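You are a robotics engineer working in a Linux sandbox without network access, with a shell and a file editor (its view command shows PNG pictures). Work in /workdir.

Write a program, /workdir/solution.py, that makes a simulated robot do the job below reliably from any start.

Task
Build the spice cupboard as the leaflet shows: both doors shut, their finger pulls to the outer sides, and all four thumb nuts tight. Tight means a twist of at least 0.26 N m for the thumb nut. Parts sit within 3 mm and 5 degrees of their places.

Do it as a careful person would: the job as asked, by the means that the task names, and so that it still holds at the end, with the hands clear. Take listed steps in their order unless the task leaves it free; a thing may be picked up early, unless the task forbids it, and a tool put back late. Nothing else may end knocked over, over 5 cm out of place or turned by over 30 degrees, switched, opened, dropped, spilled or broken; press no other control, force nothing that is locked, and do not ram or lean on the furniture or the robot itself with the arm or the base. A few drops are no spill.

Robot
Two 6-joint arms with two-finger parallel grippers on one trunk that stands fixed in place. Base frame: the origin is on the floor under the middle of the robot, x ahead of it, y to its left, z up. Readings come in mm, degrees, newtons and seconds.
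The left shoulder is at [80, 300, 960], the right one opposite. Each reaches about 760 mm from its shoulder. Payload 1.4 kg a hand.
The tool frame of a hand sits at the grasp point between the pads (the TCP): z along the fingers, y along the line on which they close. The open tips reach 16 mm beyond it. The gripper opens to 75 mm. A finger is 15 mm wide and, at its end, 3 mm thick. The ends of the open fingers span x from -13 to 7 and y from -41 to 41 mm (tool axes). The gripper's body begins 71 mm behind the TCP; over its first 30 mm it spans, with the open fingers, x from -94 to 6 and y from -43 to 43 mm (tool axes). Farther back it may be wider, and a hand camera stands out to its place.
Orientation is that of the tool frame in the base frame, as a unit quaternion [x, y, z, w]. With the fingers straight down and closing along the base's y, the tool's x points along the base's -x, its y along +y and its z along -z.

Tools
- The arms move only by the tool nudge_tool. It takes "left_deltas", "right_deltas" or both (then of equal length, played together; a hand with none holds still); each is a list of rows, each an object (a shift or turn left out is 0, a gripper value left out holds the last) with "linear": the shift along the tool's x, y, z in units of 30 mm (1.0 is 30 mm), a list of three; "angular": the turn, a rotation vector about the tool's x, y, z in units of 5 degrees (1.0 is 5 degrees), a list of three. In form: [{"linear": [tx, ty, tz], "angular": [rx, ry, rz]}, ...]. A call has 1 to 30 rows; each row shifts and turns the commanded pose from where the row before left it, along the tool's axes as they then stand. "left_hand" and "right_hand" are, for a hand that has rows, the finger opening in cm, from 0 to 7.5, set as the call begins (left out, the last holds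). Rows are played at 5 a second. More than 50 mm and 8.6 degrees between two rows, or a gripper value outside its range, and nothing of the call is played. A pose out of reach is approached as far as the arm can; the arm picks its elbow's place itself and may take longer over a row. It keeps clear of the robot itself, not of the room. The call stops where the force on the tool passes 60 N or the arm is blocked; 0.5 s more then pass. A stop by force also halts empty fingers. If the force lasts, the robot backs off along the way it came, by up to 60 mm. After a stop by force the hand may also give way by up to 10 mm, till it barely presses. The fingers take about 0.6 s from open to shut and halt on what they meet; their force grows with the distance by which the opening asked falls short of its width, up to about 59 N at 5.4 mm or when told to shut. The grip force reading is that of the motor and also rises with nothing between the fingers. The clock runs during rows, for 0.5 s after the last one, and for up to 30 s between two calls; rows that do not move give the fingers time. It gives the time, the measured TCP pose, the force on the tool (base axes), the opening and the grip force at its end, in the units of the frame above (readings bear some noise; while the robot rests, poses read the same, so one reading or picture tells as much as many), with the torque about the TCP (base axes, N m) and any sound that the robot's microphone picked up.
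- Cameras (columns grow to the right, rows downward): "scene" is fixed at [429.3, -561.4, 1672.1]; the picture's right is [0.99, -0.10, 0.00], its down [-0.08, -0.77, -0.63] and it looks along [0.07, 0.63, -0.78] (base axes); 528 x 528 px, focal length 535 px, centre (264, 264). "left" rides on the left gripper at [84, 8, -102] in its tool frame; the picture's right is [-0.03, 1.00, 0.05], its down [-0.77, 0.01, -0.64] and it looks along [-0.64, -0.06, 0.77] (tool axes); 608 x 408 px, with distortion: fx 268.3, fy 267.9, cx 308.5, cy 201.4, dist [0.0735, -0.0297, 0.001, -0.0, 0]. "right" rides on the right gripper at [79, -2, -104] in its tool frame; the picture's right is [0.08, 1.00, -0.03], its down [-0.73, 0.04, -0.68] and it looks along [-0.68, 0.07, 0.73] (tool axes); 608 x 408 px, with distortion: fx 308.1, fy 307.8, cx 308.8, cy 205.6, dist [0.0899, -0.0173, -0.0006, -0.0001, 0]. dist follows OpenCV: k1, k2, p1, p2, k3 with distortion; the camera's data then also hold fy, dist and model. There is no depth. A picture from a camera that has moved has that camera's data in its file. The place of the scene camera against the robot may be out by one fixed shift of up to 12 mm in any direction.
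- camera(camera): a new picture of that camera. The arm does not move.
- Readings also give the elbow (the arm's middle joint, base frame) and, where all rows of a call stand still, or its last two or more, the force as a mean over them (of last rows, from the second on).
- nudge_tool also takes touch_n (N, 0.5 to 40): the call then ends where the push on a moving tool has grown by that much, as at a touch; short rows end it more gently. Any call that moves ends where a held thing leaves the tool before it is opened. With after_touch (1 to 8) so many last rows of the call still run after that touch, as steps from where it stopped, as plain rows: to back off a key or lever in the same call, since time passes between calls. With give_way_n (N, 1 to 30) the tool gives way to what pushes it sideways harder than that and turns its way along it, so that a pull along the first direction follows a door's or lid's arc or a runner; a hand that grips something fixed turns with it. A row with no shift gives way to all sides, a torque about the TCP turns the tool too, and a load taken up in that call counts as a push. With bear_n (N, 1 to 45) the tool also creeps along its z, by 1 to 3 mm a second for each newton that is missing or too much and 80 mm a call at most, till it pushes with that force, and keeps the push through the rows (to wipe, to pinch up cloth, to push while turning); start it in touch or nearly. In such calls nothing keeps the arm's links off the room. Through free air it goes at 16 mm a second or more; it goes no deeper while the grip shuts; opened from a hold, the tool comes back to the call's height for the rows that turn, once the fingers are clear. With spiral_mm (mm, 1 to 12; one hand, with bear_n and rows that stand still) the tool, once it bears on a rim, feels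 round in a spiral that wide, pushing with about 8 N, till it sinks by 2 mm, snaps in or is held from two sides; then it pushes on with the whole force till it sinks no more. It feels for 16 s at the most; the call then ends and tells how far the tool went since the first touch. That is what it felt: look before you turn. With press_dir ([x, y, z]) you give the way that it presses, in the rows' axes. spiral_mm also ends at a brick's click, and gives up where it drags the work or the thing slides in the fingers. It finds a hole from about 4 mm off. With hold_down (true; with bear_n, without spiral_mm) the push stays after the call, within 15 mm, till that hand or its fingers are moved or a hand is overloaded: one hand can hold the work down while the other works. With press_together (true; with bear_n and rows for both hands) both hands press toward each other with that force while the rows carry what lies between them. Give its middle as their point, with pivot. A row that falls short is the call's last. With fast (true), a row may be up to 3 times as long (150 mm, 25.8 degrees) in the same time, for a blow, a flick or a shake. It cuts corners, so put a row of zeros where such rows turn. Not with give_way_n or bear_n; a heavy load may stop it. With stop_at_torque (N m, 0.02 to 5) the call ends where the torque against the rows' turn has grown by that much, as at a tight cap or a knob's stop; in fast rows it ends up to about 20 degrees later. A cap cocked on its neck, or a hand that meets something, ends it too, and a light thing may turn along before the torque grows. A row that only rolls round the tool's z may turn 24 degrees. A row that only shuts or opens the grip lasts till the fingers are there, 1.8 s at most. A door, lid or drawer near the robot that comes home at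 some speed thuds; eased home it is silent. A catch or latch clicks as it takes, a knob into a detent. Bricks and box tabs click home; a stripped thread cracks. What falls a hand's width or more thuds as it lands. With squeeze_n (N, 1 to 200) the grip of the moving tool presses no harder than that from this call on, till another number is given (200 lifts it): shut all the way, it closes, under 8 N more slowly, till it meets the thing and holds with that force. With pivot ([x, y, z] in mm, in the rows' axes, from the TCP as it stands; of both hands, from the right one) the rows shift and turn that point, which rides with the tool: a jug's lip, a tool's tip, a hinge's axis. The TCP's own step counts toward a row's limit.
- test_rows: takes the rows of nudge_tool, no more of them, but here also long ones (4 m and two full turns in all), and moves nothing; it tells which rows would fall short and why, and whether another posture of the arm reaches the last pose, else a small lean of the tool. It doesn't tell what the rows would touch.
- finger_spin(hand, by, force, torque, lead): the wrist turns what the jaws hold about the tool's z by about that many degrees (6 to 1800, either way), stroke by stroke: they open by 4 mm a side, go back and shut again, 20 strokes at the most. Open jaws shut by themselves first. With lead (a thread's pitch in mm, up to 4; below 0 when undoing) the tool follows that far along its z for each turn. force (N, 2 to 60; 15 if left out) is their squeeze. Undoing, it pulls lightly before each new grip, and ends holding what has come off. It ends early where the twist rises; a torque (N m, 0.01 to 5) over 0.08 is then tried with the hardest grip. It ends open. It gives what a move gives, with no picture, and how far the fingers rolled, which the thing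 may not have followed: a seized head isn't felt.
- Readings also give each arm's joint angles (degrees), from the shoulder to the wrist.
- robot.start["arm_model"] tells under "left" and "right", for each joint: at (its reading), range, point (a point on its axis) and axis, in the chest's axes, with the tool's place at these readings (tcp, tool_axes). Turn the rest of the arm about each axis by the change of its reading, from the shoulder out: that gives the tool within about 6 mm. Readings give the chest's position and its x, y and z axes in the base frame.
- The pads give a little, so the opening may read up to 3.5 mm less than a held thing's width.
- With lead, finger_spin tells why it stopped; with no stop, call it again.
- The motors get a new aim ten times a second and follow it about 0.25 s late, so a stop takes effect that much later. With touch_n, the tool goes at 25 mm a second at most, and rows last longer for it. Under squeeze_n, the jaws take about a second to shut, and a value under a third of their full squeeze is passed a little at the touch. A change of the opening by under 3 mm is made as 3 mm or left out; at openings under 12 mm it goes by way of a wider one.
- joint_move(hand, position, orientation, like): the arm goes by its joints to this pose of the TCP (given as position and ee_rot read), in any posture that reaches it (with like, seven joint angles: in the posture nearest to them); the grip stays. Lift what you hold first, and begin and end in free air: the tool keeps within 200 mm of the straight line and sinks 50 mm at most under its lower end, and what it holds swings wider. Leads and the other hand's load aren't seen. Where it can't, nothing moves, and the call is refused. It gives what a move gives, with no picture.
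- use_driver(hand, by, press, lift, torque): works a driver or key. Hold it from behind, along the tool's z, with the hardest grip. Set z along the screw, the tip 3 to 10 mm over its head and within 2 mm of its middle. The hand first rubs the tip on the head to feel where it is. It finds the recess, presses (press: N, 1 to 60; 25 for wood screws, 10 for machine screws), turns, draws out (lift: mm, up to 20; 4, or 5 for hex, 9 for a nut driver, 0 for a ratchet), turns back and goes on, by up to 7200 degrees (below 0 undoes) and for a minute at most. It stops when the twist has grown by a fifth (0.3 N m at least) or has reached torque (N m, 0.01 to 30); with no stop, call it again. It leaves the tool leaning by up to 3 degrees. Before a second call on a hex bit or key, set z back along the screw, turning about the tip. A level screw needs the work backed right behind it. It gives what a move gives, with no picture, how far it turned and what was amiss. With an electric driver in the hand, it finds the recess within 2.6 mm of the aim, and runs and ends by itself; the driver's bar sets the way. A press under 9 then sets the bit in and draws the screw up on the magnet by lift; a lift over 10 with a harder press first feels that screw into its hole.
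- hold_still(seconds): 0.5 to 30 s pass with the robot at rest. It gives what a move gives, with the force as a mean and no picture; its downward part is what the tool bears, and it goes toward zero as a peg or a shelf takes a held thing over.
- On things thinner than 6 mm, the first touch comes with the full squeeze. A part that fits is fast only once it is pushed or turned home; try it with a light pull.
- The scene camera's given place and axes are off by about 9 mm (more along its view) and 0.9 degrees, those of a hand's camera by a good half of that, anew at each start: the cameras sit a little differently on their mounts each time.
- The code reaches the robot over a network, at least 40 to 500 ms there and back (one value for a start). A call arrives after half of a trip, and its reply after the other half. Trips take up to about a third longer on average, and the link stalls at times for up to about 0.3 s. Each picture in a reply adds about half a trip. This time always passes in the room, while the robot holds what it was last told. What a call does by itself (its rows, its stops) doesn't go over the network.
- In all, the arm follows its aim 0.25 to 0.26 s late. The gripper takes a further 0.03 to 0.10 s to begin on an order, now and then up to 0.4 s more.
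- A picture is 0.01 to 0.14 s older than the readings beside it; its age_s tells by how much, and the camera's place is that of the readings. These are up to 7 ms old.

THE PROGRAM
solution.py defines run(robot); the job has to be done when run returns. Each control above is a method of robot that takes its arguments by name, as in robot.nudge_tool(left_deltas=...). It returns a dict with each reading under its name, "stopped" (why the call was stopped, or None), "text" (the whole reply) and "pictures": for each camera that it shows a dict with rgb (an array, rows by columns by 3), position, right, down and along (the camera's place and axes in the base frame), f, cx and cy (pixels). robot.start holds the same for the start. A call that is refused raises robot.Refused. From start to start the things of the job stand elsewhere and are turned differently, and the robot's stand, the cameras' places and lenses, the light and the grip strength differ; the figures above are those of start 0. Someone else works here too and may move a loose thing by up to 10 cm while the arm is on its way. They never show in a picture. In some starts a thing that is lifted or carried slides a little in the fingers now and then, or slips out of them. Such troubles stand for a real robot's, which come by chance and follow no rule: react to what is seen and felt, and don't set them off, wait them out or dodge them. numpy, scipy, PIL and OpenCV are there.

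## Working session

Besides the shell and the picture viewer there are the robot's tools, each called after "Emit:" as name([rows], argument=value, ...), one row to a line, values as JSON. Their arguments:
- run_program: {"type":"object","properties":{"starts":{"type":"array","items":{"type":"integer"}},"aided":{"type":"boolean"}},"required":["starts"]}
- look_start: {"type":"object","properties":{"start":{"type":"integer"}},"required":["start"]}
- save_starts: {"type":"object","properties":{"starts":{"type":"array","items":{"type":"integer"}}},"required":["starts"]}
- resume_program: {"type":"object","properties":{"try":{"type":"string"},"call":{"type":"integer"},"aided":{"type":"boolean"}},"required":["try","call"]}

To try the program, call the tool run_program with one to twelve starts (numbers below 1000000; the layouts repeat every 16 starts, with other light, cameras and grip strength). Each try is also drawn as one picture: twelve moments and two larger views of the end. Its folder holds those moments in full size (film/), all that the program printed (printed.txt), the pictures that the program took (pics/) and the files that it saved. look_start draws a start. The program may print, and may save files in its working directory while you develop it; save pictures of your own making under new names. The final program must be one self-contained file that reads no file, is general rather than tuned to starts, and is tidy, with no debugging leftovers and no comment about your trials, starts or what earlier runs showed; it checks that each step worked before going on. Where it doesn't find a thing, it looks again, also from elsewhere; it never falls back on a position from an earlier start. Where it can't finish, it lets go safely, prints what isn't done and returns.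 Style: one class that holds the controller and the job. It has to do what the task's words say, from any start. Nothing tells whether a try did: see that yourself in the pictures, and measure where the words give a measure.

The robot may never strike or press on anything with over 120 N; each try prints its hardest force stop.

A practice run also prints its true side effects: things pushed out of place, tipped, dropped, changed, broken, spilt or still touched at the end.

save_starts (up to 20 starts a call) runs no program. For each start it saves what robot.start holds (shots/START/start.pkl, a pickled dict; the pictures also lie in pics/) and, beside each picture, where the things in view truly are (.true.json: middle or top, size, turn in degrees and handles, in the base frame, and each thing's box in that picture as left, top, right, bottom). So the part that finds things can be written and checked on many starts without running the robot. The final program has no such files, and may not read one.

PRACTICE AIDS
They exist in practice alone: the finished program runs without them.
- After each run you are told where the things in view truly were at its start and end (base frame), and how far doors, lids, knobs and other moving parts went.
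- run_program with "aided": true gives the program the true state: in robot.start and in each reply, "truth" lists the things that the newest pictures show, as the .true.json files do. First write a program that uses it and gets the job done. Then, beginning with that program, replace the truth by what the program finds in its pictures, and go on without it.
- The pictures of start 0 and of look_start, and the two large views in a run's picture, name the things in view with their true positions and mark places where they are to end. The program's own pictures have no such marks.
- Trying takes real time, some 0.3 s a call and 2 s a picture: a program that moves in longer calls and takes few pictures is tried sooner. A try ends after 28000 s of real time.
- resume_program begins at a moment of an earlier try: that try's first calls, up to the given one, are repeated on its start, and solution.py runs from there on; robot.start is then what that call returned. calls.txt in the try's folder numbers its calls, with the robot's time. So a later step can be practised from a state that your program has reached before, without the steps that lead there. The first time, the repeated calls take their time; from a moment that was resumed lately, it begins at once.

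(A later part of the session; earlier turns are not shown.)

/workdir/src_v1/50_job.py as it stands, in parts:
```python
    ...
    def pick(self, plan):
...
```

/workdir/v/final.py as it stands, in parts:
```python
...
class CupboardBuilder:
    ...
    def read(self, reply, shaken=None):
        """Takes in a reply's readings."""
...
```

```bash
cd /workdir && ls runs | tail -12; ls runs | wc -l; ls runs/024_start117 | head; du -sh runs; df -h . | tail -1; ls; cat dev/hooks.py
```

```text
023_start132
023_start135
023_start139
024_start117
024_start125
024_start126
024_start129
024_start130
024_start134
024_start136
024_start137
024_start143
114
7.1G	runs
/dev/vda        252G  8.9G   73G  11% /
dev
e1.py
e2.py
e3.py
e4.py
lg.sh
nuts.py
par.sh
pics
runs
shots
sm.py
solution.py
src
src_v1
src_v2
src_v3
src_v4
src_v5
src_v6
src_v7
src_v8
src_v9
st.sh
stack.py
start0
sv.py
t1.py
t10.py
t11.py
t12.py
t13.py
t14.py
t15.py
t16.py
t17.py
t18.py
t19.py
t2.py
t20.py
t21.py
t22.py
t23.py
t24.py
t25.py
t26.py
t27.py
t28.py
t29.py
t3.py
t30.py
t31.py
t32.py
t33.py
t34.py
t35.py
t36.py
t37.py
t38.py
t39.py
t4.py
t40.py
t41.py
t42.py
t43.py
t44.py
t45.py
t46.py
t47.py
t48.py
t49.py
t5.py
t50.py
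t51.py
t52.py
t53.py
t54.py
t55.py
t56.py
t57.py
t58.py
t59.py
t6.py
t60.py
t61.py
t62.py
t63.py
t64.py
t65.py
t7.py
t75.py
t8.py
t9.py
tm.py
v
"""dev harness: logging, checkpoints, snapshots"""
import sys;sys.path.insert(0,'/workdir/dev')
from off import *
import traceback,zlib
class Link:
    def __init__(s,robot,n=0):s.r,s.n,s.start,s.Refused=robot,n,robot.start,robot.Refused;s.truth=None
    def __getattr__(s,name):
        def call(**k):
            s.n+=1;r=getattr(s.r,name)(**k)
            if r.get('truth'):s.truth=r['truth']
            if name!='camera':
                ex=[l for l in r['text'].split('\n') if l and not l.startswith(('left_','right_','time_s','chest','left joints','right joints','truth'))]
                if ex or r['stopped']:print('  !',s.n,r['stopped'],ex)
            return r
        return call
class Dev(CupboardBuilder):
    def say(s,*a):print('[%d %.0fs cpu%.0f]'%(s.robot.n,s.reply['time_s'],time.process_time()),*a)
    def accept(s,fit):
        g=super().accept(fit);s.__dict__.setdefault('fits',[]).append('%.2f/%d%s'%(fit.quality,fit.extent,'' if g else 'X'));return g
    def look(s,camera,focus=None):
        s.fits=[];g=super().look(camera,focus);s.say('look',camera,focus.kind if focus else '',*s.fits)
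        s.dump(f's{s.robot.n:04d}.pkl',1);return g
    def note_ladder(s,fits):s.ladder=[Record(quality=f.quality,extent=f.extent,support=f.support) for f in fits];k=int(np.argmax([f.support for f in fits]));s.__dict__.setdefault('fits',[]).extend(['*'*k]*(k>0))
    def note_way(s,*a):s.__dict__.setdefault('ways',[]).append(a)
    def let_go(s,hand,part,opening):
        s.ways=[];super().let_go(hand,part,opening);m,t,sl,g,r=max(s.ways,key=lambda w:w[0]);g0=max((w for w in s.ways if not w[1]),key=lambda w:w[0])[3];s.ways=[];A=s.arms[hand]
        s.say('LEFT',hand,'tip %.0f slant %.0f gap %.1f (%.1f) end %.0f/%d room %.0f lag %.0f'%(t/DEG,sl/DEG,g.min(),g0.min(),g[-1],6*len(g)-24,r.min()/DEG,np.linalg.norm((A.command-forward(hand,A.q))[:3,3])))
    def note(s,k,a,b,T):s.say('locate',k,'%.2f/%.2f'%(a,b),T[:3,3].round())
    def report(s,hand,part,place,tag=''):
        s.say('REPORT',tag,part.kind,six_of(inverse(s.where(s.base)@s.sized(place))@s.where(part))/[1,1,1,DEG,DEG,DEG],'F',s.reply[hand+'_ft_force'],'open',s.arms[hand].opening)
    def settle(s,hand,goal,what=None,points=((0,0,10),),within=.6,tries=5):
        s.trace=[];s.aim=(goal,what or hand,points);m=super().settle(hand,goal,what,points,within,tries);s.say('settle',*s.trace,'-> %.2f'%m);s.aim=None;return m
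    def glide(s,*a,**k):
        if getattr(s,'aim',None):g,w,p=s.aim;s.trace.append((carry(s.where(w),p)-carry(g,p)).mean(0).round(1))
        return super().glide(*a,**k)
    def watch(s,hand,part,points):
        def sd():T=s.offset_terms(part,points);return np.sqrt(np.diag(T@s.P@T.T))[:3]
        def at():return carry(inverse(s.where(s.base))@s.where(part),points)
        a,p=sd(),at();g=super().watch(hand,part,points);s.say('watch',a,sd(),'moved',*(at()-p)[:2]);return g
    def dump(s,name,nv):
        def slim(v):return Record(**{**vars(v),'rgb':cv2.imencode('.png',v.rgb.astype(np.uint8))[1],'distance':None,'colours':None})
        d={k:v for k,v in vars(s).items() if k not in('robot','troubles')}
        d['views']=[slim(v) for v in s.views[-nv:]];d['lenses']={k:slim(v) for k,v in s.lenses.items()} if nv>1 else {}
        d['reply']={k:v for k,v in s.reply.items() if k!='pictures'};d['n']=s.robot.n;d['truth']=s.robot.truth
        class P(pickle.Pickler):
            def persistent_id(_,o):return IDS.get(id(o))
        import io;b=io.BytesIO();P(b).dump(d);open(name,'wb').write(zlib.compress(b.getvalue(),1))
    def checkpoint(s,tag,nv=2):s.dump(f'c{s.robot.n:04d}.pkl',nv);s.say('CHECKPOINT',tag)
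    def truth(s,name):
        return [(t['centre'],t.get('yaw'),t.get('tilt')) for t in s.robot.truth or [] if KIND.get(t['name'],t['name'])==name]
IDS={id(v):k for k,v in SHAPES.items()}
def load(name,robot=None,cls=None):
    import io
    class U(pickle.Unpickler):
        def persistent_load(_,k):return SHAPES.get(k) or SHAPES["leaflet 100"]
    d=U(io.BytesIO(zlib.decompress(open(name,'rb').read()))).load()
    c=object.__new__(cls or Dev);vars(c).update(d);c.robot=Link(robot or Record(start=None,Refused=KeyError),d['n']);c.robot.truth=vars(c).pop('truth')
    def fat(v):
        G=v.given;w=c.prepare(v.camera,dict(rgb=cv2.imdecode(v.rgb,1),f=v.focal[0],fy=v.focal[1],cx=v.centre[0]+.5,cy=v.centre[1]+.5,dist=v.lens,position=G[:3,3],right=G[:3,0],down=G[:3,1],along=G[:3,2]));w.arms=v.arms;w.place=getattr(v,"place",None);return w
    c.troubles=(RuntimeError,c.robot.Refused);[vars(s).setdefault('turns',0.) for s in getattr(c,'steps',[])]
    c.views=[fat(v) for v in c.views];c.lenses={k:fat(v) for k,v in c.lenses.items()}
    return c
def harness(robot,job,*resume):
    out=sys.stdout;sys.stdout=open('log.txt','w',buffering=1)
    if robot.start['time_s']>1:
        cs=[load(glob.glob('/workdir/runs/'+r.replace('_','_start').replace(':','*/c')+'.pkl')[0],robot) for r in resume]
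        d=[abs(c.reply['time_s']-robot.start['time_s'])+sum(np.abs(np.subtract(c.reply[h+'_position'],robot.start[h+'_position'])).sum() for h in SIDE) for c in cs]
        c=cs[np.argmin(d)];del cs;print('RESUME',resume[np.argmin(d)],min(d));c.read(robot.start)
    else:c=Dev(Link(robot))
    try:job(c)
    except Exception:traceback.print_exc(file=sys.stdout);c.checkpoint('crash')
    c.say('END');sys.stdout=out
```

```bash
cd /workdir && cat dev/off.py dev/ed.py dev/replay.py; cat sm.py st.sh nuts.py sv.py par.sh; head -c 600 solution.py; grep -n "^import\|^from\|^class \|^def run\|^def harness\|^def job" solution.py; for d in src_v*; do echo $d $(ls $d|wc -l); done; du -sh shots pics v start0
```

```text
import os;os.environ.setdefault('OPENBLAS_NUM_THREADS','1')
import glob,pickle,time,sys,types
import numpy as np,cv2
cv2.setNumThreads(1)
np.set_printoptions(precision=2,suppress=True,linewidth=200)
_s=''.join(open(f).read() for f in sorted(glob.glob('/workdir/src/*.py')))
if not os.path.exists('/workdir/dev/built.py') or open('/workdir/dev/built.py').read()!=_s:
    open(f'/workdir/dev/built{os.getpid()}','w').write(_s);os.replace(f'/workdir/dev/built{os.getpid()}','/workdir/dev/built.py')
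sys.path.insert(0,'/workdir/dev');sys.dont_write_bytecode=True
import built
from built import *
KIND={'short plank':'short plank','long plank':'long plank','double track':'track','notched shelf':'shelf','cabinet top':'top','sliding door':'door','corner post':'post','hanging rail':'rail','thumb nut':'nut'}
def draw(c,view,bodies=None,z=2,crop=None,gamma=1):
    im=cv2.resize(255*(view.rgb/255)**gamma,None,fx=z,fy=z,interpolation=cv2.INTER_CUBIC).clip(0,255).astype(np.uint8)
    sh=c.visible(view,bodies or c.bodies) if bodies!=[] else None
    if sh:
        e=c.outline(view,sh);off=c.measure(view,e,.8)[0]
        for p,s,o in zip(e.pixels,e.span,off):
            a,b=[tuple(int(v) for v in ((p+k*s*.45+.5)*z-.5)*16) for k in(-1,1)]
            cv2.line(im,a,b,(0,255,0) if abs(o)<.8 else (255,0,0),1,cv2.LINE_AA,4)
    if view.camera!='scene':im=np.ascontiguousarray(im[::-1,::-1])
    if crop:x,y,w=crop;im=im[int(max(0,y-w//2)*z):int((y+w//2)*z),int(max(0,x-w//2)*z):int((x+w//2)*z)]
    return im
def save(ims,name='/workdir/v/a.png',nc=2):
    h=max(i.shape[0] for i in ims);w=max(i.shape[1] for i in ims);nc=min(nc,len(ims))
    W=np.zeros((h*((len(ims)+nc-1)//nc),w*nc,3),np.uint8)
    for k,i in enumerate(ims):W[k//nc*h:k//nc*h+i.shape[0],k%nc*w:k%nc*w+i.shape[1]]=i
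    cv2.imwrite(name,W[...,::-1])
def survey(n):
    run=glob.glob(f'/workdir/runs/00[89]_start{48+n}')[0]
    return pickle.load(open(run+'/start.pkl','rb')),[pickle.load(open(f,'rb')) for f in sorted(glob.glob(f'{run}/p0*.pkl'))]
import glob
def sub(a,b,count=1):
    hits=[(p,open(p).read()) for p in sorted(glob.glob('/workdir/src/*.py'))]
    n=sum(s.count(a) for p,s in hits)
    assert n==count,(n,a)
    for p,s in hits:
        if a in s:open(p,'w').write(s.replace(a,b))
def put(name,text):
    """replace a method (text may be empty)"""
    import re
    for p in sorted(glob.glob('/workdir/src/*.py')):
        s=open(p).read();m=re.search(r'(    @\w+\n)?    def %s\(.*?(?=\n    def |\n    @|\n    # ---|\n\ndef |\Z)'%name,s,re.S)
        if m:
            open(p,'w').write(s[:m.start()]+(text.strip('\n')+'\n'+s[m.end():] if text else s[m.end()+1:]));return
    raise KeyError(name)
from hooks import *
import json,io
def raw(f):
    class U(pickle.Unpickler):
        def persistent_load(_,k):return k
    return U(io.BytesIO(zlib.decompress(open(f,'rb').read()))).load()
def pic(f):return dict(json.load(open(f[:-3]+'json')),rgb=cv2.imread(f)[...,::-1])
def shots(run):
    for f in sorted(glob.glob(f'/workdir/runs/{run}/s*.pkl')):
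        d=raw(f);v=d['views'][-1];G=v.given;yield d['n'],d['reply'],v.camera,dict(rgb=cv2.imdecode(v.rgb,1),f=v.focal[0],fy=v.focal[1],cx=v.centre[0]+.5,cy=v.centre[1]+.5,dist=v.lens,position=G[:3,3],right=G[:3,0],down=G[:3,1],along=G[:3,2]),d['truth']
def resurvey(run,quiet=True):
    S=shots(run);st=dict(raw(f'/workdir/runs/{run}/s0001.pkl')['reply'],pictures={h:pic(f'/workdir/runs/{run}/pics/000_{h}.png') for h in SIDE})
    R=Record(start=st,Refused=KeyError);c=Dev(Link(R));c.dump=lambda *a:0
    if quiet:c.say=lambda *a:0
    def look(cam=None,focus=None):
        n,r,cam,p,t=next(S);c.read(r);R.camera=lambda camera:dict(pictures={cam:p},truth=t);c.robot.n=n-1;return Dev.look(c,cam,focus)
    c.look=look;c.travel=c.park=lambda *a:0;c.look_over=lambda h,*a,**k:look();c.survey();return c
def plain(c):
    for k in('look','travel','park','look_over','say','dump'):vars(c).pop(k,None)
    return c
"""one line a step"""
import sys,glob,re
for a in sys.argv[1:]:
  for d in sorted(glob.glob('runs/'+(a.replace('_','_start') if '_' in a else a+'_')+'*')):
    o=[]
    for l in open(d+'/log.txt'):
        w=l.split()
        if l.startswith('  !'):
            if w[2]!='None':o.append('!'+w[1]+':'+w[2])
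            continue
        if 'Error' in l and not l.startswith(' '):o.append('\n   '+l.strip()[:90]);continue
        if len(w)<4 or not l.startswith('['):continue
        n=w[0][1:];t=w[3]
        if t=='STEP':o.append('| %s%s@%s'%(w[4],w[5][:3],n))
        elif t=='PLAN':o.append(w[-4][0]+('%+.0f'%float(w[-1]) if float(w[-1]) else ''))
        elif t=='PASS':o.append('>')
        elif t=='TROUBLE':o.append('{%s %s}'%(n,' '.join(w[4:]).replace('the ','')[:34]))
        elif t=='REPORT' and w[4]=='ENTRY':o.append('e%.0f'%float(w[6]))
        elif t=='MISFIT':o.append('m%.1f'%float(w[-1]))
        elif t=='NOTE':o.append('<'+' '.join(w[4:])+'>')
        elif t=='TRUTH':
            m=re.search(r'\[([^\[\]]*)\]\)',l)
            if not m:o.append('T?')
            else:
                v=[round(float(x)) for x in m.group(1).split(',')]
                if max(map(abs,v))>3:o.append('T'+str(v).replace(' ',''))
        elif t=='END':o.append('END '+' '.join(w[:3]))
    print(d[5:],*o)
# st.sh RUN_start step [lines]
awk "/STEP $2 /,/STEP $(($2+1)) /" runs/${1/_/_start}*/log.txt | grep -v "stops so far" | sed 's/ cpu[0-9]*//; s/  */ /g' | uniq | cut -c1-150 | sed -n "${3:-1,400}p"
import sys,glob,re
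import numpy as np
for a in sys.argv[1:]:
  for d in sorted(glob.glob('runs/'+(a.replace('_','_start') if '_' in a else a+'_')+'*')):
    for l in open(d+'/log.txt'):
        w=l.split();v=[[float(x) for x in m.replace(',',' ').split()] for m in re.findall(r'\[([-\d., e]*)\]',l)]
        if 'SCREW' in l:print('\n'+d[5:],w[0],*w[4:6],w[6][:4],end=': ')
        if 'STROKE' in l:print('%d%s'%(v[0][2]*100,'' if float(w[4])>20 else 'x'),end=' ')
        if 'NUT over' in l:print('<%.1f>'%float(w[6]),end=' ')
        if 'TWIST' in l and round(float(w[4]))%6==0:print('%d/%d:%d'%(float(w[4])+.1,-float(w[5]),v[0][2]*100),end=' ')
"""sv.py RUN id[:x:y:w] ... : overlays of snapshots"""
import sys;sys.path.insert(0,'dev')
from hooks import *
ims=[];run=None;raw=False
for a in sys.argv[1:]:
    if a=='raw':raw=not raw;continue
    if '_' in a:run=a.replace('_','_start') if 'start' not in a else a;continue
    n,*crop=map(int,a.split(':'));c=load(glob.glob(f'runs/{run}*/s{n:04d}.pkl')[0]);v=c.views[-1]
    im=np.ascontiguousarray(draw(c,v,[] if raw else c.bodies+c.racks+(c.arms[v.camera].fingers if v.camera in SIDE else []),z=480/crop[2] if crop else 1,crop=crop,gamma=.8))
    cv2.putText(im,f'{run} {n} {v.camera}',(4,14),0,.45,(255,255,0));ims.append(im)
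save(ims,nc=3 if len(ims)!=4 else 2)
s=$1;shift
(python $s "$@" 0 1 2 3 4 5 6 7 > v/o1 2>&1 &  python $s "$@" 8 9 10 11 12 13 14 15 > v/o2 2>&1; wait); cat v/o1 v/o2
import os;os.environ.setdefault('OPENBLAS_NUM_THREADS','1')
"""Builds the spice cupboard with two soft arms.

All parts are tracked by matching the edges of their models to the pictures. One Kalman filter
holds their poses together with the errors of both arms and of all cameras. A planner picks hand and
grasp and, where needed, passes a part from hand to hand. While one hand fits a part, the camera of
the other one watches. Lengths are in mm, angles in rad.
"""
import itertools
from types import SimpleNamespace as Record

import cv2
import numpy as np
from scipy.linalg import svd
from scipy.o1:import os;os.environ.setdefault('OPENBLAS_NUM_THREADS','1')
9:import itertools
10:from types import SimpleNamespace as Record
12:import cv2
13:import numpy as np
14:from scipy.linalg import svd
15:from scipy.optimize import least_squares
16:from scipy.spatial import ConvexHull
17:from scipy.spatial.transform import Rotation
489:class CupboardBuilder:
2285:def run(robot):
2288:import glob,pickle,time,sys
2292:import traceback,zlib
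2293:class Link:
2304:class Dev(CupboardBuilder):
2351:def harness(robot,job,*resume):
2361:def job(c):
2371:def run(robot):harness(robot,job)
src_v1 9
src_v2 9
src_v3 9
src_v4 9
src_v5 9
src_v6 0
src_v7 0
src_v8 0
src_v9 0
54M	shots
4.0K	pics
212M	v
1.3M	start0
```

```bash
cd /workdir && sed -n 2283,2294p solution.py; cp solution.py /tmp/solution_dev_old.py; ls v | head -50 | tr '\n' ' '; ls v | wc -l; du -sh v/w*.pkl | head -3; head -30 t24.py; grep -n "self\.\(say\|checkpoint\|report\|note\|note_ladder\|note_way\)(" src/*.py | grep -v "^[^:]*:[0-9]*: *self\.\(say\|checkpoint\|report\|note\|note_ladder\|note_way\)("
```

```text
def run(robot):
    CupboardBuilder(robot).build()

import glob,pickle,time,sys
cv2.setNumThreads(1)
np.set_printoptions(precision=2,suppress=True,linewidth=200)
KIND={'short plank':'short plank','long plank':'long plank','double track':'track','notched shelf':'shelf','cabinet top':'top','sliding door':'door','corner post':'post','hanging rail':'rail','thumb nut':'nut'}
import traceback,zlib
class Link:
    def __init__(s,robot,n=0):s.r,s.n,s.start,s.Refused=robot,n,robot.start,robot.Refused;s.truth=None
007_start22.pkl 007_start22_cams.pkl 007_start38.pkl 007_start6.pkl 007_start6_cams.pkl F.pkl N_007_start22.pkl N_007_start6.pkl a.png b.png b1.png b2.png b3.png b4.png ba_017_start56.pkl ba_017_start57.pkl ba_017_start58.pkl ba_017_start59.pkl ba_017_start62.pkl ba_017_start63.pkl c.png d.png eps018_65.pkl eps018_69.pkl eps018_75.pkl eps018_76.pkl eps018_77.pkl eps018_78.pkl free_018_69.pkl free_019_80.pkl free_019_87.pkl free_019_95.pkl index.pkl l0.png l1.png l10.png l11.png l12.png l13.png l14.png l15.png l2.png l3.png l4.png l5.png l6.png l7.png l8.png l9.png m0.png 85
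8.0M	v/w0.pkl
8.0M	v/w1.pkl
8.3M	v/w10.pkl
"""planner feasibility over all layouts"""
import sys;sys.path.insert(0,'dev')
from hooks import *
TR=pickle.load(open('v/truths.pkl','rb'))
def world(n):
    c=load(f'v/w{n}.pkl');c.holds={};c.views=c.views[-1:]
    c.bodies=[b for b in c.bodies if b.kind!='track']
    for t in TR[n]:
        if t['name']=='double track' and not any(b.kind=='track' for b in c.bodies):c.bodies.append(c.new_body('track',shift(*t['centre'][:2],0)@turn(2,(t['yaw']+90)*DEG),[1]*6))
    nuts=[b for b in c.bodies if b.kind=='nut']
    for i in range(4-len(nuts)):c.bodies.append(c.new_body('nut',nuts[0].pose,[1]*6))
    return c
def chain(c,p,place,on):
    hand,k,g=p.hand,p.k,c.grasps(p.part);s=hand[0]+('%+.0f'%(p.lean/DEG) if p.lean else '');tw=c.twins(p.part)
    for _ in range(6):
        cost,lean,end=c.placings(hand,p.part,place,tw@g.tools[k],np.full(len(tw),g.width[k]));j=cost.argmin()
        if g.fits[k] and cost[j]+g.cost[k]<on[hand][k]+.01:return s+'='*int(g.width[k]>50)+(' L%.0f'%(lean[j]/DEG) if lean[j] else '')+(' d%.0f'%end[j] if end[j] else '')
        P=g.pairs;k=np.where((P if hand=='left' else P.T)[k],on[OTHER[hand]],np.inf).argmin();hand=OTHER[hand];s+=hand[0]
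if __name__=='__main__':
  only=[a for a in sys.argv[1:] if not a.isdigit()]
  for n in [int(a) for a in sys.argv[1:] if a.isdigit()]:
    c=world(n);out=[];t=time.time()
    for kind,place in STEPS:
        parts=[b for b in c.bodies if b.kind==kind and not b.placed];part=max(parts,key=lambda b:c.middle(b)[0])
        if not only or kind[:3] in only:
            on=c.prospects(part,place);p=c.best_pick(parts,on);part=p.part
            if p.cost<np.inf:out.append('%s:%s'%(kind[:3],chain(c,p,place,on)))
            else:
                g=c.grasps(part);out.append(kind[:3].upper()+':X('+''.join(h[0] for h in SIDE if any(np.isfinite(c.picks(h,b,g.cost>=0)[0]).any() for b in parts))+'>'+''.join(h[0] for h in SIDE if np.isfinite(c.placings(h,p.part,place,g.tools[g.fits],g.width[g.fits])[0]).any())+')')
        part.placed=True;c.attach(part,c.base,c.sized(place),[.1]*6)
```

```bash
cd /workdir && cat > build.py <<'E'
"""build.py dev | final [out]"""
import sys,glob,ast,re,builtins
src=''.join(open(f).read() for f in sorted(glob.glob('/workdir/src/*.py')))
HOOKS=('say','checkpoint','report','note','note_ladder','note_way')
def names(text):
    t=ast.parse(text);used={n.id for n in ast.walk(t) if isinstance(n,ast.Name) and isinstance(n.ctx,ast.Load)}
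    made={n.id for n in ast.walk(t) if isinstance(n,ast.Name) and isinstance(n.ctx,ast.Store)}|{n.arg for n in ast.walk(t) if isinstance(n,ast.arg)}
    made|={n.name for n in ast.walk(t) if isinstance(n,ast.ExceptHandler)}|{(a.asname or a.name) for n in ast.walk(t) if isinstance(n,(ast.Import,ast.ImportFrom)) for a in n.names}
    defs={n.name for n in ast.walk(t) if isinstance(n,(ast.FunctionDef,ast.ClassDef))}
    attrs={n.attr for n in ast.walk(t) if isinstance(n,ast.Attribute) and isinstance(n.ctx,ast.Load)}
    own=lambda c:{n.attr for n in ast.walk(t) if isinstance(n,ast.Attribute) and isinstance(n.ctx,c) and isinstance(n.value,ast.Name) and n.value.id=='self'}
    return (used-made-defs-set(dir(builtins)))|(own(ast.Load)-own(ast.Store)-defs-set(HOOKS)),(made|defs|own(ast.Store))-used-attrs-{'_',None,'run'}
out=sys.argv[2] if len(sys.argv)>2 else 'solution.py'
if sys.argv[1]=='dev':
    off=open('dev/off.py').read().split('\n');pick=lambda s:next(l for l in off if l.startswith(s))+'\n'
    text=off[0]+'\n'+src+'\nimport glob,pickle,time,sys\n'+pick('cv2.setN')+pick('np.set_p')+pick('KIND')
    text+=open('dev/hooks.py').read().split('\n',3)[3]+open('dev/harness_full.py').read().split('\n',2)[2]
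    print('undefined',names(src)[0])
else:
    drop=set()
    for n in ast.walk(ast.parse(src)):
        if isinstance(n,ast.Expr) and isinstance(n.value,ast.Call) and isinstance(n.value.func,ast.Attribute) and n.value.func.attr in HOOKS:drop|=set(range(n.lineno-1,n.end_lineno))
    text='\n'.join(l for i,l in enumerate(src.split('\n')) if i not in drop);L=text.split('\n')
    print('undefined, unused',*names(text),'lines',len(L),'long',sum(len(l)>120 for l in L),max(map(len,L)))
ast.parse(text);open(out,'w').write(text)
E
python build.py dev /tmp/new_dev.py && diff /tmp/new_dev.py solution.py && echo same; python build.py final /tmp/final.py
find runs -name 's[0-9][0-9][0-9][0-9].pkl' -not -path 'runs/020_*' -delete; find runs -name 'c[0-9][0-9][0-9][0-9].pkl' -not -path 'runs/020_*' -delete; du -sh runs; du -s runs/* | sort -n | tail -14; cp -r src/* src_v9/; sed -n 1,30p src/00_head.py
```

```text
undefined set()
same
undefined, unused set() {'__init__'} lines 2257 long 54 139
2.5G	runs
14732	runs/008_start50
14836	runs/008_start51
17600	runs/005_start6
79440	runs/007_start22
80164	runs/007_start38
80196	runs/007_start6
146500	runs/020_start104
155084	runs/020_start96
201276	runs/020_start99
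203776	runs/020_start97
312740	runs/020_start100
323792	runs/020_start106
327292	runs/020_start98
355784	runs/020_start105
"""Builds the spice cupboard with two soft arms.

All parts are tracked by matching the edges of their models to the pictures. One Kalman filter
holds their poses together with the errors of both arms and of all cameras. A planner picks hand and
grasp and, where needed, passes a part from hand to hand. While one hand fits a part, the camera of
the other one watches. Lengths are in mm, angles in rad.
"""
import itertools
from types import SimpleNamespace as Record

import cv2
import numpy as np
from scipy.linalg import svd
from scipy.optimize import least_squares
from scipy.spatial import ConvexHull
from scipy.spatial.transform import Rotation

DEG = np.pi / 180
UP = np.array([0.0, 0.0, 1.0])
SIDE = {"left": 1.0, "right": -1.0}
OTHER = {"left": "right", "right": "left"}


# ---------------------------------------------------------------- rigid motions

def turn(axis, angle):
    angle = np.asarray(angle, float)
    T = np.tile(np.eye(4), angle.shape + (1, 1))
    i, j = (axis + 1) % 3, (axis + 2) % 3
    T[..., i, i] = T[..., j, j] = np.cos(angle)
```

```bash
cd /workdir && cat runs/020_*/log.txt | grep -a HEIGHT | awk '{for(i=1;i<=NF;i++) if($i=="HEIGHT") print $(i+1)}' | sort -g | head -5; cat runs/020_*/log.txt | grep -ac HEIGHT; find runs/020_* runs/007_* -name '*.pkl' -delete; du -sh runs
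```

```text
-0.7975383308455465
-0.5075110502196403
-0.4769530616184599
-0.33870032509781145
-0.3223388991434932
128
340M	runs
```

Emit:
run_program(starts=[126,130,117,134,133,138,140,144,147], aided=true)

```text
start 126: the program ran to its end; ended at 3013 s after 1159 calls; force stops 0; side effects: none; picture: runs/025_start126/film.png
truly, at the start (base frame, mm): double track middle [445.0, 610.0, 743.0], turned -77.0 degrees; short plank middle [242.0, 521.0, 773.0], turned -153.0 degrees; short plank middle [261.0, 484.0, 773.0], turned 26.0 degrees; short plank middle [279.0, 447.0, 773.0], turned -153.0 degrees; notched shelf middle [315.0, 158.0, 749.0], turned 109.0 degrees; short plank middle [298.0, 411.0, 773.0], turned -153.0 degrees; long plank middle [369.0, 504.0, 773.0], turned 121.0 degrees; long plank middle [406.0, 526.0, 773.0], turned 121.0 degrees; cabinet top middle [679.0, -56.0, 764.0], turned -164.0 degrees; sliding door middle [204.0, 597.0, 806.0], turned 27.0 degrees; sliding door middle [222.0, 560.0, 806.0], turned 27.0 degrees; corner post middle [467.0, -25.0, 810.0], turned 98.0 degrees; hanging rail middle [578.0, 625.0, 750.0], turned 79.0 degrees; corner post middle [475.0, -82.0, 810.0], turned 98.0 degrees; corner post middle [483.0, -138.0, 810.0], turned 98.0 degrees; corner post middle [491.0, -194.0, 810.0], turned 98.0 degrees
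truly, at the end (base frame, mm): double track middle [447.0, 244.0, 768.0], turned -76.0 degrees; short plank middle [466.0, 370.0, 863.0], turned -166.0 degrees; notched shelf middle [503.0, 258.0, 836.0], turned -76.0 degrees; short plank middle [465.0, 370.0, 792.0], turned -166.0 degrees; cabinet top middle [495.0, 256.0, 903.0], turned -76.0 degrees; sliding door middle [431.0, 296.0, 829.0], turned -76.0 degrees; sliding door middle [462.0, 193.0, 829.0], turned 104.0 degrees; corner post middle [513.0, 382.0, 827.0], turned 105.0 degrees; hanging rail middle [544.0, 268.0, 917.0], turned -76.0 degrees; corner post middle [418.0, 359.0, 827.0], turned -166.0 degrees; corner post middle [475.0, 130.0, 827.0], turned 104.0 degrees; thumb nut middle [513.0, 383.0, 912.0], turned -53.0 degrees; thumb nut middle [571.0, 155.0, 912.0], turned 127.0 degrees; thumb nut middle [418.0, 358.0, 910.0], turned -147.0 degrees; thumb nut middle [476.0, 131.0, 910.0], turned -154.0 degrees; plank holder middle [252.0, 502.0, 747.0], turned -63.0 degrees

start 130: the program ran to its end; ended at 3134 s after 1319 calls; force stops 0; side effects: none; picture: runs/025_start130/film.png
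truly, at the start (base frame, mm): double track middle [738.0, 419.0, 745.0], turned -53.0 degrees; short plank middle [326.0, 416.0, 775.0], turned -170.0 degrees; short plank middle [333.0, 376.0, 775.0], turned -170.0 degrees; short plank middle [340.0, 336.0, 775.0], turned -170.0 degrees; notched shelf middle [367.0, 77.0, 752.0], turned 78.0 degrees; short plank middle [346.0, 295.0, 775.0], turned -170.0 degrees; long plank middle [470.0, 433.0, 775.0], turned 97.0 degrees; long plank middle [513.0, 438.0, 775.0], turned 97.0 degrees; cabinet top middle [594.0, -208.0, 767.0], turned -74.0 degrees; sliding door middle [312.0, 500.0, 809.0], turned 10.0 degrees; sliding door middle [319.0, 460.0, 809.0], turned 10.0 degrees; corner post middle [416.0, -161.0, 812.0], turned 102.0 degrees; hanging rail middle [590.0, 403.0, 753.0], turned -79.0 degrees; corner post middle [428.0, -216.0, 812.0], turned 15.0 degrees; corner post middle [440.0, -271.0, 812.0], turned 14.0 degrees; corner post middle [452.0, -326.0, 812.0], turned 102.0 degrees
truly, at the end (base frame, mm): double track middle [488.0, 91.0, 771.0], turned -85.0 degrees; short plank middle [548.0, -21.0, 865.0], turned 6.0 degrees; notched shelf middle [545.0, 96.0, 838.0], turned -84.0 degrees; short plank middle [548.0, -21.0, 795.0], turned 6.0 degrees; cabinet top middle [537.0, 97.0, 905.0], turned -84.0 degrees; sliding door middle [480.0, 144.0, 831.0], turned -85.0 degrees; sliding door middle [495.0, 40.0, 831.0], turned 95.0 degrees; corner post middle [573.0, 217.0, 829.0], turned -173.0 degrees; hanging rail middle [585.0, 100.0, 919.0], turned -84.0 degrees; corner post middle [596.0, -16.0, 829.0], turned 8.0 degrees; corner post middle [477.0, 208.0, 829.0], turned 96.0 degrees;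 corner post middle [499.0, -26.0, 829.0], turned -174.0 degrees; thumb nut middle [573.0, 217.0, 914.0], turned -169.0 degrees; thumb nut middle [596.0, -16.0, 914.0], turned -167.0 degrees; thumb nut middle [476.0, 208.0, 912.0], turned -153.0 degrees; thumb nut middle [499.0, -25.0, 912.0], turned -12.0 degrees

start 117: the program ran to its end; ended at 2400 s after 1086 calls; force stops 0; side effects: sc track is still touched; picture: runs/025_start117/film.png
truly, at the start (base frame, mm): double track middle [375.0, 255.0, 746.0], turned -71.0 degrees; short plank middle [225.0, 440.0, 777.0], turned -167.0 degrees; short plank middle [235.0, 398.0, 777.0], turned -167.0 degrees; short plank middle [245.0, 357.0, 777.0], turned -167.0 degrees; notched shelf middle [330.0, 126.0, 753.0], turned 115.0 degrees; short plank middle [255.0, 316.0, 777.0], turned -167.0 degrees; long plank middle [340.0, 505.0, 777.0], turned 118.0 degrees; long plank middle [380.0, 526.0, 777.0], turned 118.0 degrees; cabinet top middle [564.0, -101.0, 770.0], turned -70.0 degrees; sliding door middle [205.0, 525.0, 811.0], turned 13.0 degrees; sliding door middle [215.0, 484.0, 811.0], turned 13.0 degrees; corner post middle [414.0, -70.0, 815.0], turned -70.0 degrees; hanging rail middle [583.0, 545.0, 754.0], turned -21.0 degrees; corner post middle [433.0, -126.0, 815.0], turned 109.0 degrees; corner post middle [453.0, -181.0, 815.0], turned 21.0 degrees; corner post middle [472.0, -236.0, 815.0], turned 109.0 degrees
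truly, at the end (base frame, mm): double track middle [364.0, 108.0, 1170.0], turned 99.0 degrees; short plank middle [460.0, 323.0, 797.0], turned -166.0 degrees; short plank middle [235.0, 398.0, 777.0], turned -167.0 degrees; short plank middle [520.0, 89.0, 797.0], turned -166.0 degrees; notched shelf middle [330.0, 126.0, 753.0], turned 115.0 degrees; short plank middle [255.0, 316.0, 777.0], turned -167.0 degrees; long plank middle [339.0, 505.0, 777.0], turned 118.0 degrees; long plank middle [539.0, 218.0, 797.0], turned -76.0 degrees; cabinet top middle [564.0, -101.0, 770.0], turned -70.0 degrees; sliding door middle [205.0, 525.0, 811.0], turned 13.0 degrees; sliding door middle [215.0, 484.0, 811.0], turned 13.0 degrees; corner post middle [509.0, 336.0, 832.0], turned 15.0 degrees; hanging rail middle [583.0, 545.0, 754.0], turned -21.0 degrees; corner post middle [570.0, 102.0, 832.0], turned 105.0 degrees; corner post middle [410.0, 311.0, 832.0], turned 105.0 degrees; corner post middle [471.0, 76.0, 832.0], turned 105.0 degrees

start 134: the program ran to its end; ended at 3643 s after 1612 calls; force stops 0; side effects: none; picture: runs/025_start134/film.png
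truly, at the start (base frame, mm): double track middle [595.0, 362.0, 732.0], turned -85.0 degrees; short plank middle [397.0, 376.0, 764.0], turned -177.0 degrees; short plank middle [399.0, 332.0, 764.0], turned -177.0 degrees; short plank middle [402.0, 288.0, 764.0], turned -177.0 degrees; notched shelf middle [382.0, 72.0, 739.0], turned -99.0 degrees; short plank middle [404.0, 245.0, 764.0], turned -177.0 degrees; long plank middle [497.0, 352.0, 764.0], turned 91.0 degrees; long plank middle [543.0, 352.0, 764.0], turned 91.0 degrees; cabinet top middle [674.0, -325.0, 757.0], turned -83.0 degrees; sliding door middle [392.0, 467.0, 800.0], turned 3.0 degrees; sliding door middle [394.0, 423.0, 800.0], turned 3.0 degrees; corner post middle [470.0, -175.0, 804.0], turned 85.0 degrees; hanging rail middle [653.0, 358.0, 740.0], turned -85.0 degrees; corner post middle [464.0, -235.0, 804.0], turned 85.0 degrees; corner post middle [459.0, -296.0, 804.0], turned 85.0 degrees; corner post middle [454.0, -356.0, 804.0], turned -92.0 degrees
truly, at the end (base frame, mm): double track middle [516.0, 17.0, 759.0], turned 93.0 degrees; short plank middle [561.0, 146.0, 860.0], turned -177.0 degrees; short plank middle [576.0, -104.0, 860.0], turned 4.0 degrees; short plank middle [560.0, 146.0, 785.0], turned -176.0 degrees; notched shelf middle [577.0, 21.0, 831.0], turned -87.0 degrees; short plank middle [575.0, -104.0, 785.0], turned -176.0 degrees; cabinet top middle [568.0, 20.0, 903.0], turned -86.0 degrees; sliding door middle [510.0, 74.0, 824.0], turned -87.0 degrees; sliding door middle [522.0, -39.0, 824.0], turned 93.0 degrees; corner post middle [613.0, 149.0, 821.0], turned 94.0 degrees; hanging rail middle [622.0, 24.0, 918.0], turned -87.0 degrees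; corner post middle [628.0, -101.0, 821.0], turned 94.0 degrees; corner post middle [508.0, 143.0, 821.0], turned -178.0 degrees; corner post middle [524.0, -108.0, 821.0], turned -87.0 degrees; thumb nut middle [612.0, 149.0, 913.0], turned -49.0 degrees; thumb nut middle [628.0, -101.0, 913.0], turned 134.0 degrees

start 133: the program ran to its end; ended at 2997 s after 1158 calls; force stops 0; side effects: none; picture: runs/025_start133/film.png
truly, at the start (base frame, mm): double track middle [375.0, 255.0, 746.0], turned -71.0 degrees; short plank middle [225.0, 440.0, 777.0], turned -167.0 degrees; short plank middle [235.0, 398.0, 777.0], turned -167.0 degrees; short plank middle [245.0, 357.0, 777.0], turned -167.0 degrees; notched shelf middle [330.0, 126.0, 753.0], turned 115.0 degrees; short plank middle [255.0, 316.0, 777.0], turned -167.0 degrees; long plank middle [340.0, 505.0, 777.0], turned 118.0 degrees; long plank middle [380.0, 526.0, 777.0], turned 118.0 degrees; cabinet top middle [564.0, -101.0, 770.0], turned -70.0 degrees; sliding door middle [205.0, 525.0, 811.0], turned 13.0 degrees; sliding door middle [215.0, 484.0, 811.0], turned 13.0 degrees; corner post middle [414.0, -70.0, 815.0], turned -70.0 degrees; hanging rail middle [583.0, 545.0, 754.0], turned -21.0 degrees; corner post middle [433.0, -126.0, 815.0], turned 109.0 degrees; corner post middle [453.0, -181.0, 815.0], turned 21.0 degrees; corner post middle [472.0, -236.0, 815.0], turned 109.0 degrees
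truly, at the end (base frame, mm): double track middle [441.0, 194.0, 772.0], turned -76.0 degrees; short plank middle [520.0, 89.0, 870.0], turned -166.0 degrees; short plank middle [520.0, 89.0, 797.0], turned 14.0 degrees; notched shelf middle [498.0, 208.0, 842.0], turned -76.0 degrees; cabinet top middle [490.0, 206.0, 911.0], turned -76.0 degrees; sliding door middle [424.0, 247.0, 835.0], turned -76.0 degrees; sliding door middle [457.0, 141.0, 835.0], turned 104.0 degrees; hanging rail middle [539.0, 218.0, 926.0], turned -76.0 degrees; corner post middle [569.0, 102.0, 832.0], turned 106.0 degrees; corner post middle [411.0, 312.0, 832.0], turned 104.0 degrees; corner post middle [471.0, 76.0, 832.0], turned 105.0 degrees; thumb nut middle [508.0, 336.0, 921.0], turned 119.0 degrees; thumb nut middle [569.0, 102.0, 921.0], turned 49.0 degrees; thumb nut middle [410.0, 311.0, 918.0], turned -128.0 degrees; thumb nut middle [471.0, 76.0, 918.0], turned 12.0 degrees; plank holder middle [230.0, 419.0, 751.0], turned -77.0 degrees

start 138: the program ran to its end; ended at 4113 s after 1515 calls; force stops 0; side effects: none; picture: runs/025_start138/film.png
truly, at the start (base frame, mm): double track middle [754.0, 257.0, 743.0], turned -82.0 degrees; short plank middle [412.0, 316.0, 776.0], turned -179.0 degrees; short plank middle [412.0, 271.0, 776.0], turned -179.0 degrees; short plank middle [413.0, 227.0, 776.0], turned -179.0 degrees; notched shelf middle [385.0, -80.0, 750.0], turned -91.0 degrees; short plank middle [413.0, 183.0, 776.0], turned -179.0 degrees; long plank middle [549.0, 328.0, 776.0], turned 73.0 degrees; long plank middle [594.0, 315.0, 776.0], turned 73.0 degrees; cabinet top middle [653.0, -360.0, 765.0], turned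 -14.0 degrees; sliding door middle [411.0, 408.0, 812.0], turned 1.0 degrees; sliding door middle [411.0, 363.0, 812.0], turned 1.0 degrees; corner post middle [402.0, -269.0, 815.0], turned -92.0 degrees; hanging rail middle [664.0, 274.0, 751.0], turned -101.0 degrees; corner post middle [397.0, -330.0, 815.0], turned 86.0 degrees; corner post middle [392.0, -391.0, 815.0], turned 86.0 degrees; corner post middle [387.0, -452.0, 815.0], turned 86.0 degrees
truly, at the end (base frame, mm): double track middle [485.0, -29.0, 770.0], turned -96.0 degrees; short plank middle [525.0, -161.0, 873.0], turned -5.0 degrees; notched shelf middle [547.0, -35.0, 843.0], turned -96.0 degrees; short plank middle [525.0, -161.0, 797.0], turned 174.0 degrees; cabinet top middle [538.0, -35.0, 916.0], turned -96.0 degrees; sliding door middle [487.0, 28.0, 836.0], turned -96.0 degrees; sliding door middle [481.0, -86.0, 836.0], turned 84.0 degrees; hanging rail middle [590.0, -40.0, 931.0], turned -95.0 degrees; corner post middle [497.0, 97.0, 833.0], turned 175.0 degrees; corner post middle [473.0, -156.0, 833.0], turned -96.0 degrees; corner post middle [578.0, -166.0, 833.0], turned 85.0 degrees; thumb nut middle [602.0, 87.0, 926.0], turned -163.0 degrees; thumb nut middle [578.0, -166.0, 926.0], turned -102.0 degrees; thumb nut middle [497.0, 97.0, 923.0], turned -27.0 degrees; thumb nut middle [473.0, -156.0, 923.0], turned 163.0 degrees; post board middle [358.0, -351.0, 748.0], turned -93.0 degrees

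start 140: the program ran to its end; ended at 2971 s after 1207 calls; force stops 0; side effects: none; picture: runs/025_start140/film.png
truly, at the start (base frame, mm): double track middle [470.0, 527.0, 736.0], turned -91.0 degrees; short plank middle [225.0, 474.0, 766.0], turned -159.0 degrees; short plank middle [240.0, 436.0, 766.0], turned -160.0 degrees; short plank middle [254.0, 397.0, 766.0], turned -160.0 degrees; notched shelf middle [308.0, 112.0, 743.0], turned -93.0 degrees; short plank middle [268.0, 359.0, 766.0], turned -160.0 degrees; long plank middle [332.0, 463.0, 766.0], turned 97.0 degrees; long plank middle [375.0, 469.0, 766.0], turned 97.0 degrees; cabinet top middle [663.0, -147.0, 760.0], turned -51.0 degrees; sliding door middle [196.0, 554.0, 800.0], turned 20.0 degrees; sliding door middle [210.0, 515.0, 800.0], turned 20.0 degrees; corner post middle [478.0, -112.0, 803.0], turned 87.0 degrees; hanging rail middle [549.0, 555.0, 744.0], turned 79.0 degrees; corner post middle [475.0, -168.0, 803.0], turned 87.0 degrees; corner post middle [473.0, -225.0, 803.0], turned 87.0 degrees; corner post middle [470.0, -281.0, 803.0], turned 87.0 degrees
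truly, at the end (base frame, mm): double track middle [437.0, 158.0, 762.0], turned 101.0 degrees; short plank middle [509.0, 54.0, 856.0], turned -168.0 degrees; notched shelf middle [494.0, 169.0, 829.0], turned -78.0 degrees; short plank middle [508.0, 54.0, 786.0], turned 12.0 degrees; cabinet top middle [485.0, 168.0, 896.0], turned -78.0 degrees; sliding door middle [424.0, 210.0, 822.0], turned -79.0 degrees; sliding door middle [451.0, 106.0, 822.0], turned 101.0 degrees; hanging rail middle [534.0, 178.0, 910.0], turned -79.0 degrees; corner post middle [556.0, 64.0, 820.0], turned 102.0 degrees; corner post middle [414.0, 273.0, 820.0], turned -168.0 degrees; corner post middle [461.0, 44.0, 820.0], turned 101.0 degrees; thumb nut middle [509.0, 292.0, 905.0], turned 122.0 degrees; thumb nut middle [556.0, 64.0, 905.0], turned 15.0 degrees; thumb nut middle [413.0, 273.0, 902.0], turned -91.0 degrees; thumb nut middle [461.0, 44.0, 902.0], turned -166.0 degrees; plank holder middle [233.0, 455.0, 741.0], turned -70.0 degrees

start 144: the program ran to its end; ended at 3711 s after 1621 calls; force stops 0; side effects: none; picture: runs/025_start144/film.png
truly, at the start (base frame, mm): double track middle [559.0, 469.0, 739.0], turned -82.0 degrees; short plank middle [344.0, 441.0, 769.0], turned -165.0 degrees; short plank middle [355.0, 402.0, 769.0], turned -165.0 degrees; short plank middle [366.0, 363.0, 769.0], turned -165.0 degrees; notched shelf middle [433.0, 91.0, 746.0], turned -72.0 degrees; short plank middle [376.0, 323.0, 769.0], turned -165.0 degrees; long plank middle [442.0, 456.0, 769.0], turned 91.0 degrees; long plank middle [485.0, 457.0, 769.0], turned 91.0 degrees; cabinet top middle [717.0, -167.0, 759.0], turned 10.0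 degrees; sliding door middle [322.0, 523.0, 802.0], turned 15.0 degrees; sliding door middle [333.0, 484.0, 802.0], turned 15.0 degrees; corner post middle [485.0, -92.0, 806.0], turned 106.0 degrees; hanging rail middle [714.0, 530.0, 747.0], turned -132.0 degrees; corner post middle [501.0, -146.0, 806.0], turned 107.0 degrees; corner post middle [517.0, -200.0, 806.0], turned 106.0 degrees; corner post middle [532.0, -254.0, 806.0], turned 106.0 degrees
truly, at the end (base frame, mm): double track middle [556.0, 129.0, 764.0], turned 103.0 degrees; short plank middle [630.0, 26.0, 858.0], turned -167.0 degrees; notched shelf middle [612.0, 140.0, 831.0], turned -77.0 degrees; short plank middle [630.0, 26.0, 788.0], turned -167.0 degrees; cabinet top middle [605.0, 139.0, 898.0], turned -77.0 degrees; sliding door middle [542.0, 178.0, 824.0], turned -77.0 degrees; sliding door middle [571.0, 78.0, 824.0], turned 103.0 degrees; hanging rail middle [652.0, 150.0, 912.0], turned -77.0 degrees; corner post middle [677.0, 37.0, 822.0], turned 105.0 degrees; corner post middle [530.0, 242.0, 822.0], turned -167.0 degrees; corner post middle [583.0, 15.0, 822.0], turned 103.0 degrees; thumb nut middle [625.0, 264.0, 907.0], turned -90.0 degrees; thumb nut middle [677.0, 37.0, 907.0], turned -52.0 degrees; thumb nut middle [530.0, 242.0, 904.0], turned -78.0 degrees; thumb nut middle [583.0, 15.0, 904.0], turned 99.0 degrees; plank holder middle [350.0, 421.0, 744.0], turned -75.0 degrees

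start 147: the program ran to its end; ended at 3269 s after 1297 calls; force stops 0; side effects: none; picture: runs/025_start147/film.png
truly, at the start (base frame, mm): double track middle [783.0, 366.0, 728.0], turned 80.0 degrees; short plank middle [319.0, 338.0, 757.0], turned 175.0 degrees; short plank middle [315.0, 298.0, 757.0], turned 175.0 degrees; short plank middle [312.0, 259.0, 757.0], turned 175.0 degrees; notched shelf middle [327.0, 2.0, 735.0], turned -100.0 degrees; short plank middle [309.0, 219.0, 757.0], turned 175.0 degrees; long plank middle [446.0, 324.0, 757.0], turned 91.0 degrees; long plank middle [487.0, 325.0, 757.0], turned 91.0 degrees; cabinet top middle [550.0, -295.0, 750.0], turned -178.0 degrees; sliding door middle [325.0, 420.0, 789.0], turned -5.0 degrees; sliding door middle [322.0, 380.0, 789.0], turned -5.0 degrees; corner post middle [372.0, -171.0, 793.0], turned 86.0 degrees; hanging rail middle [632.0, 333.0, 736.0], turned -84.0 degrees; corner post middle [368.0, -225.0, 793.0], turned 86.0 degrees; corner post middle [364.0, -280.0, 793.0], turned 86.0 degrees; corner post middle [360.0, -334.0, 793.0], turned 86.0 degrees
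truly, at the end (base frame, mm): double track middle [478.0, 49.0, 753.0], turned -89.0 degrees; short plank middle [527.0, -64.0, 844.0], turned -179.0 degrees; notched shelf middle [534.0, 49.0, 817.0], turned -89.0 degrees; short plank middle [526.0, -64.0, 776.0], turned -179.0 degrees; cabinet top middle [525.0, 49.0, 883.0], turned -89.0 degrees; sliding door middle [475.0, 100.0, 811.0], turned -90.0 degrees; sliding door middle [481.0, -3.0, 811.0], turned 90.0 degrees; hanging rail middle [574.0, 49.0, 896.0], turned -89.0 degrees; corner post middle [574.0, -63.0, 809.0], turned 91.0 degrees; corner post middle [477.0, 162.0, 809.0], turned -179.0 degrees; corner post middle [480.0, -65.0, 809.0], turned 91.0 degrees; thumb nut middle [571.0, 163.0, 892.0], turned 111.0 degrees; thumb nut middle [574.0, -63.0, 892.0], turned -126.0 degrees; thumb nut middle [477.0, 162.0, 889.0], turned 32.0 degrees; thumb nut middle [480.0, -65.0, 889.0], turned -52.0 degrees; plank holder middle [317.0, 318.0, 733.0], turned -95.0 degrees
```

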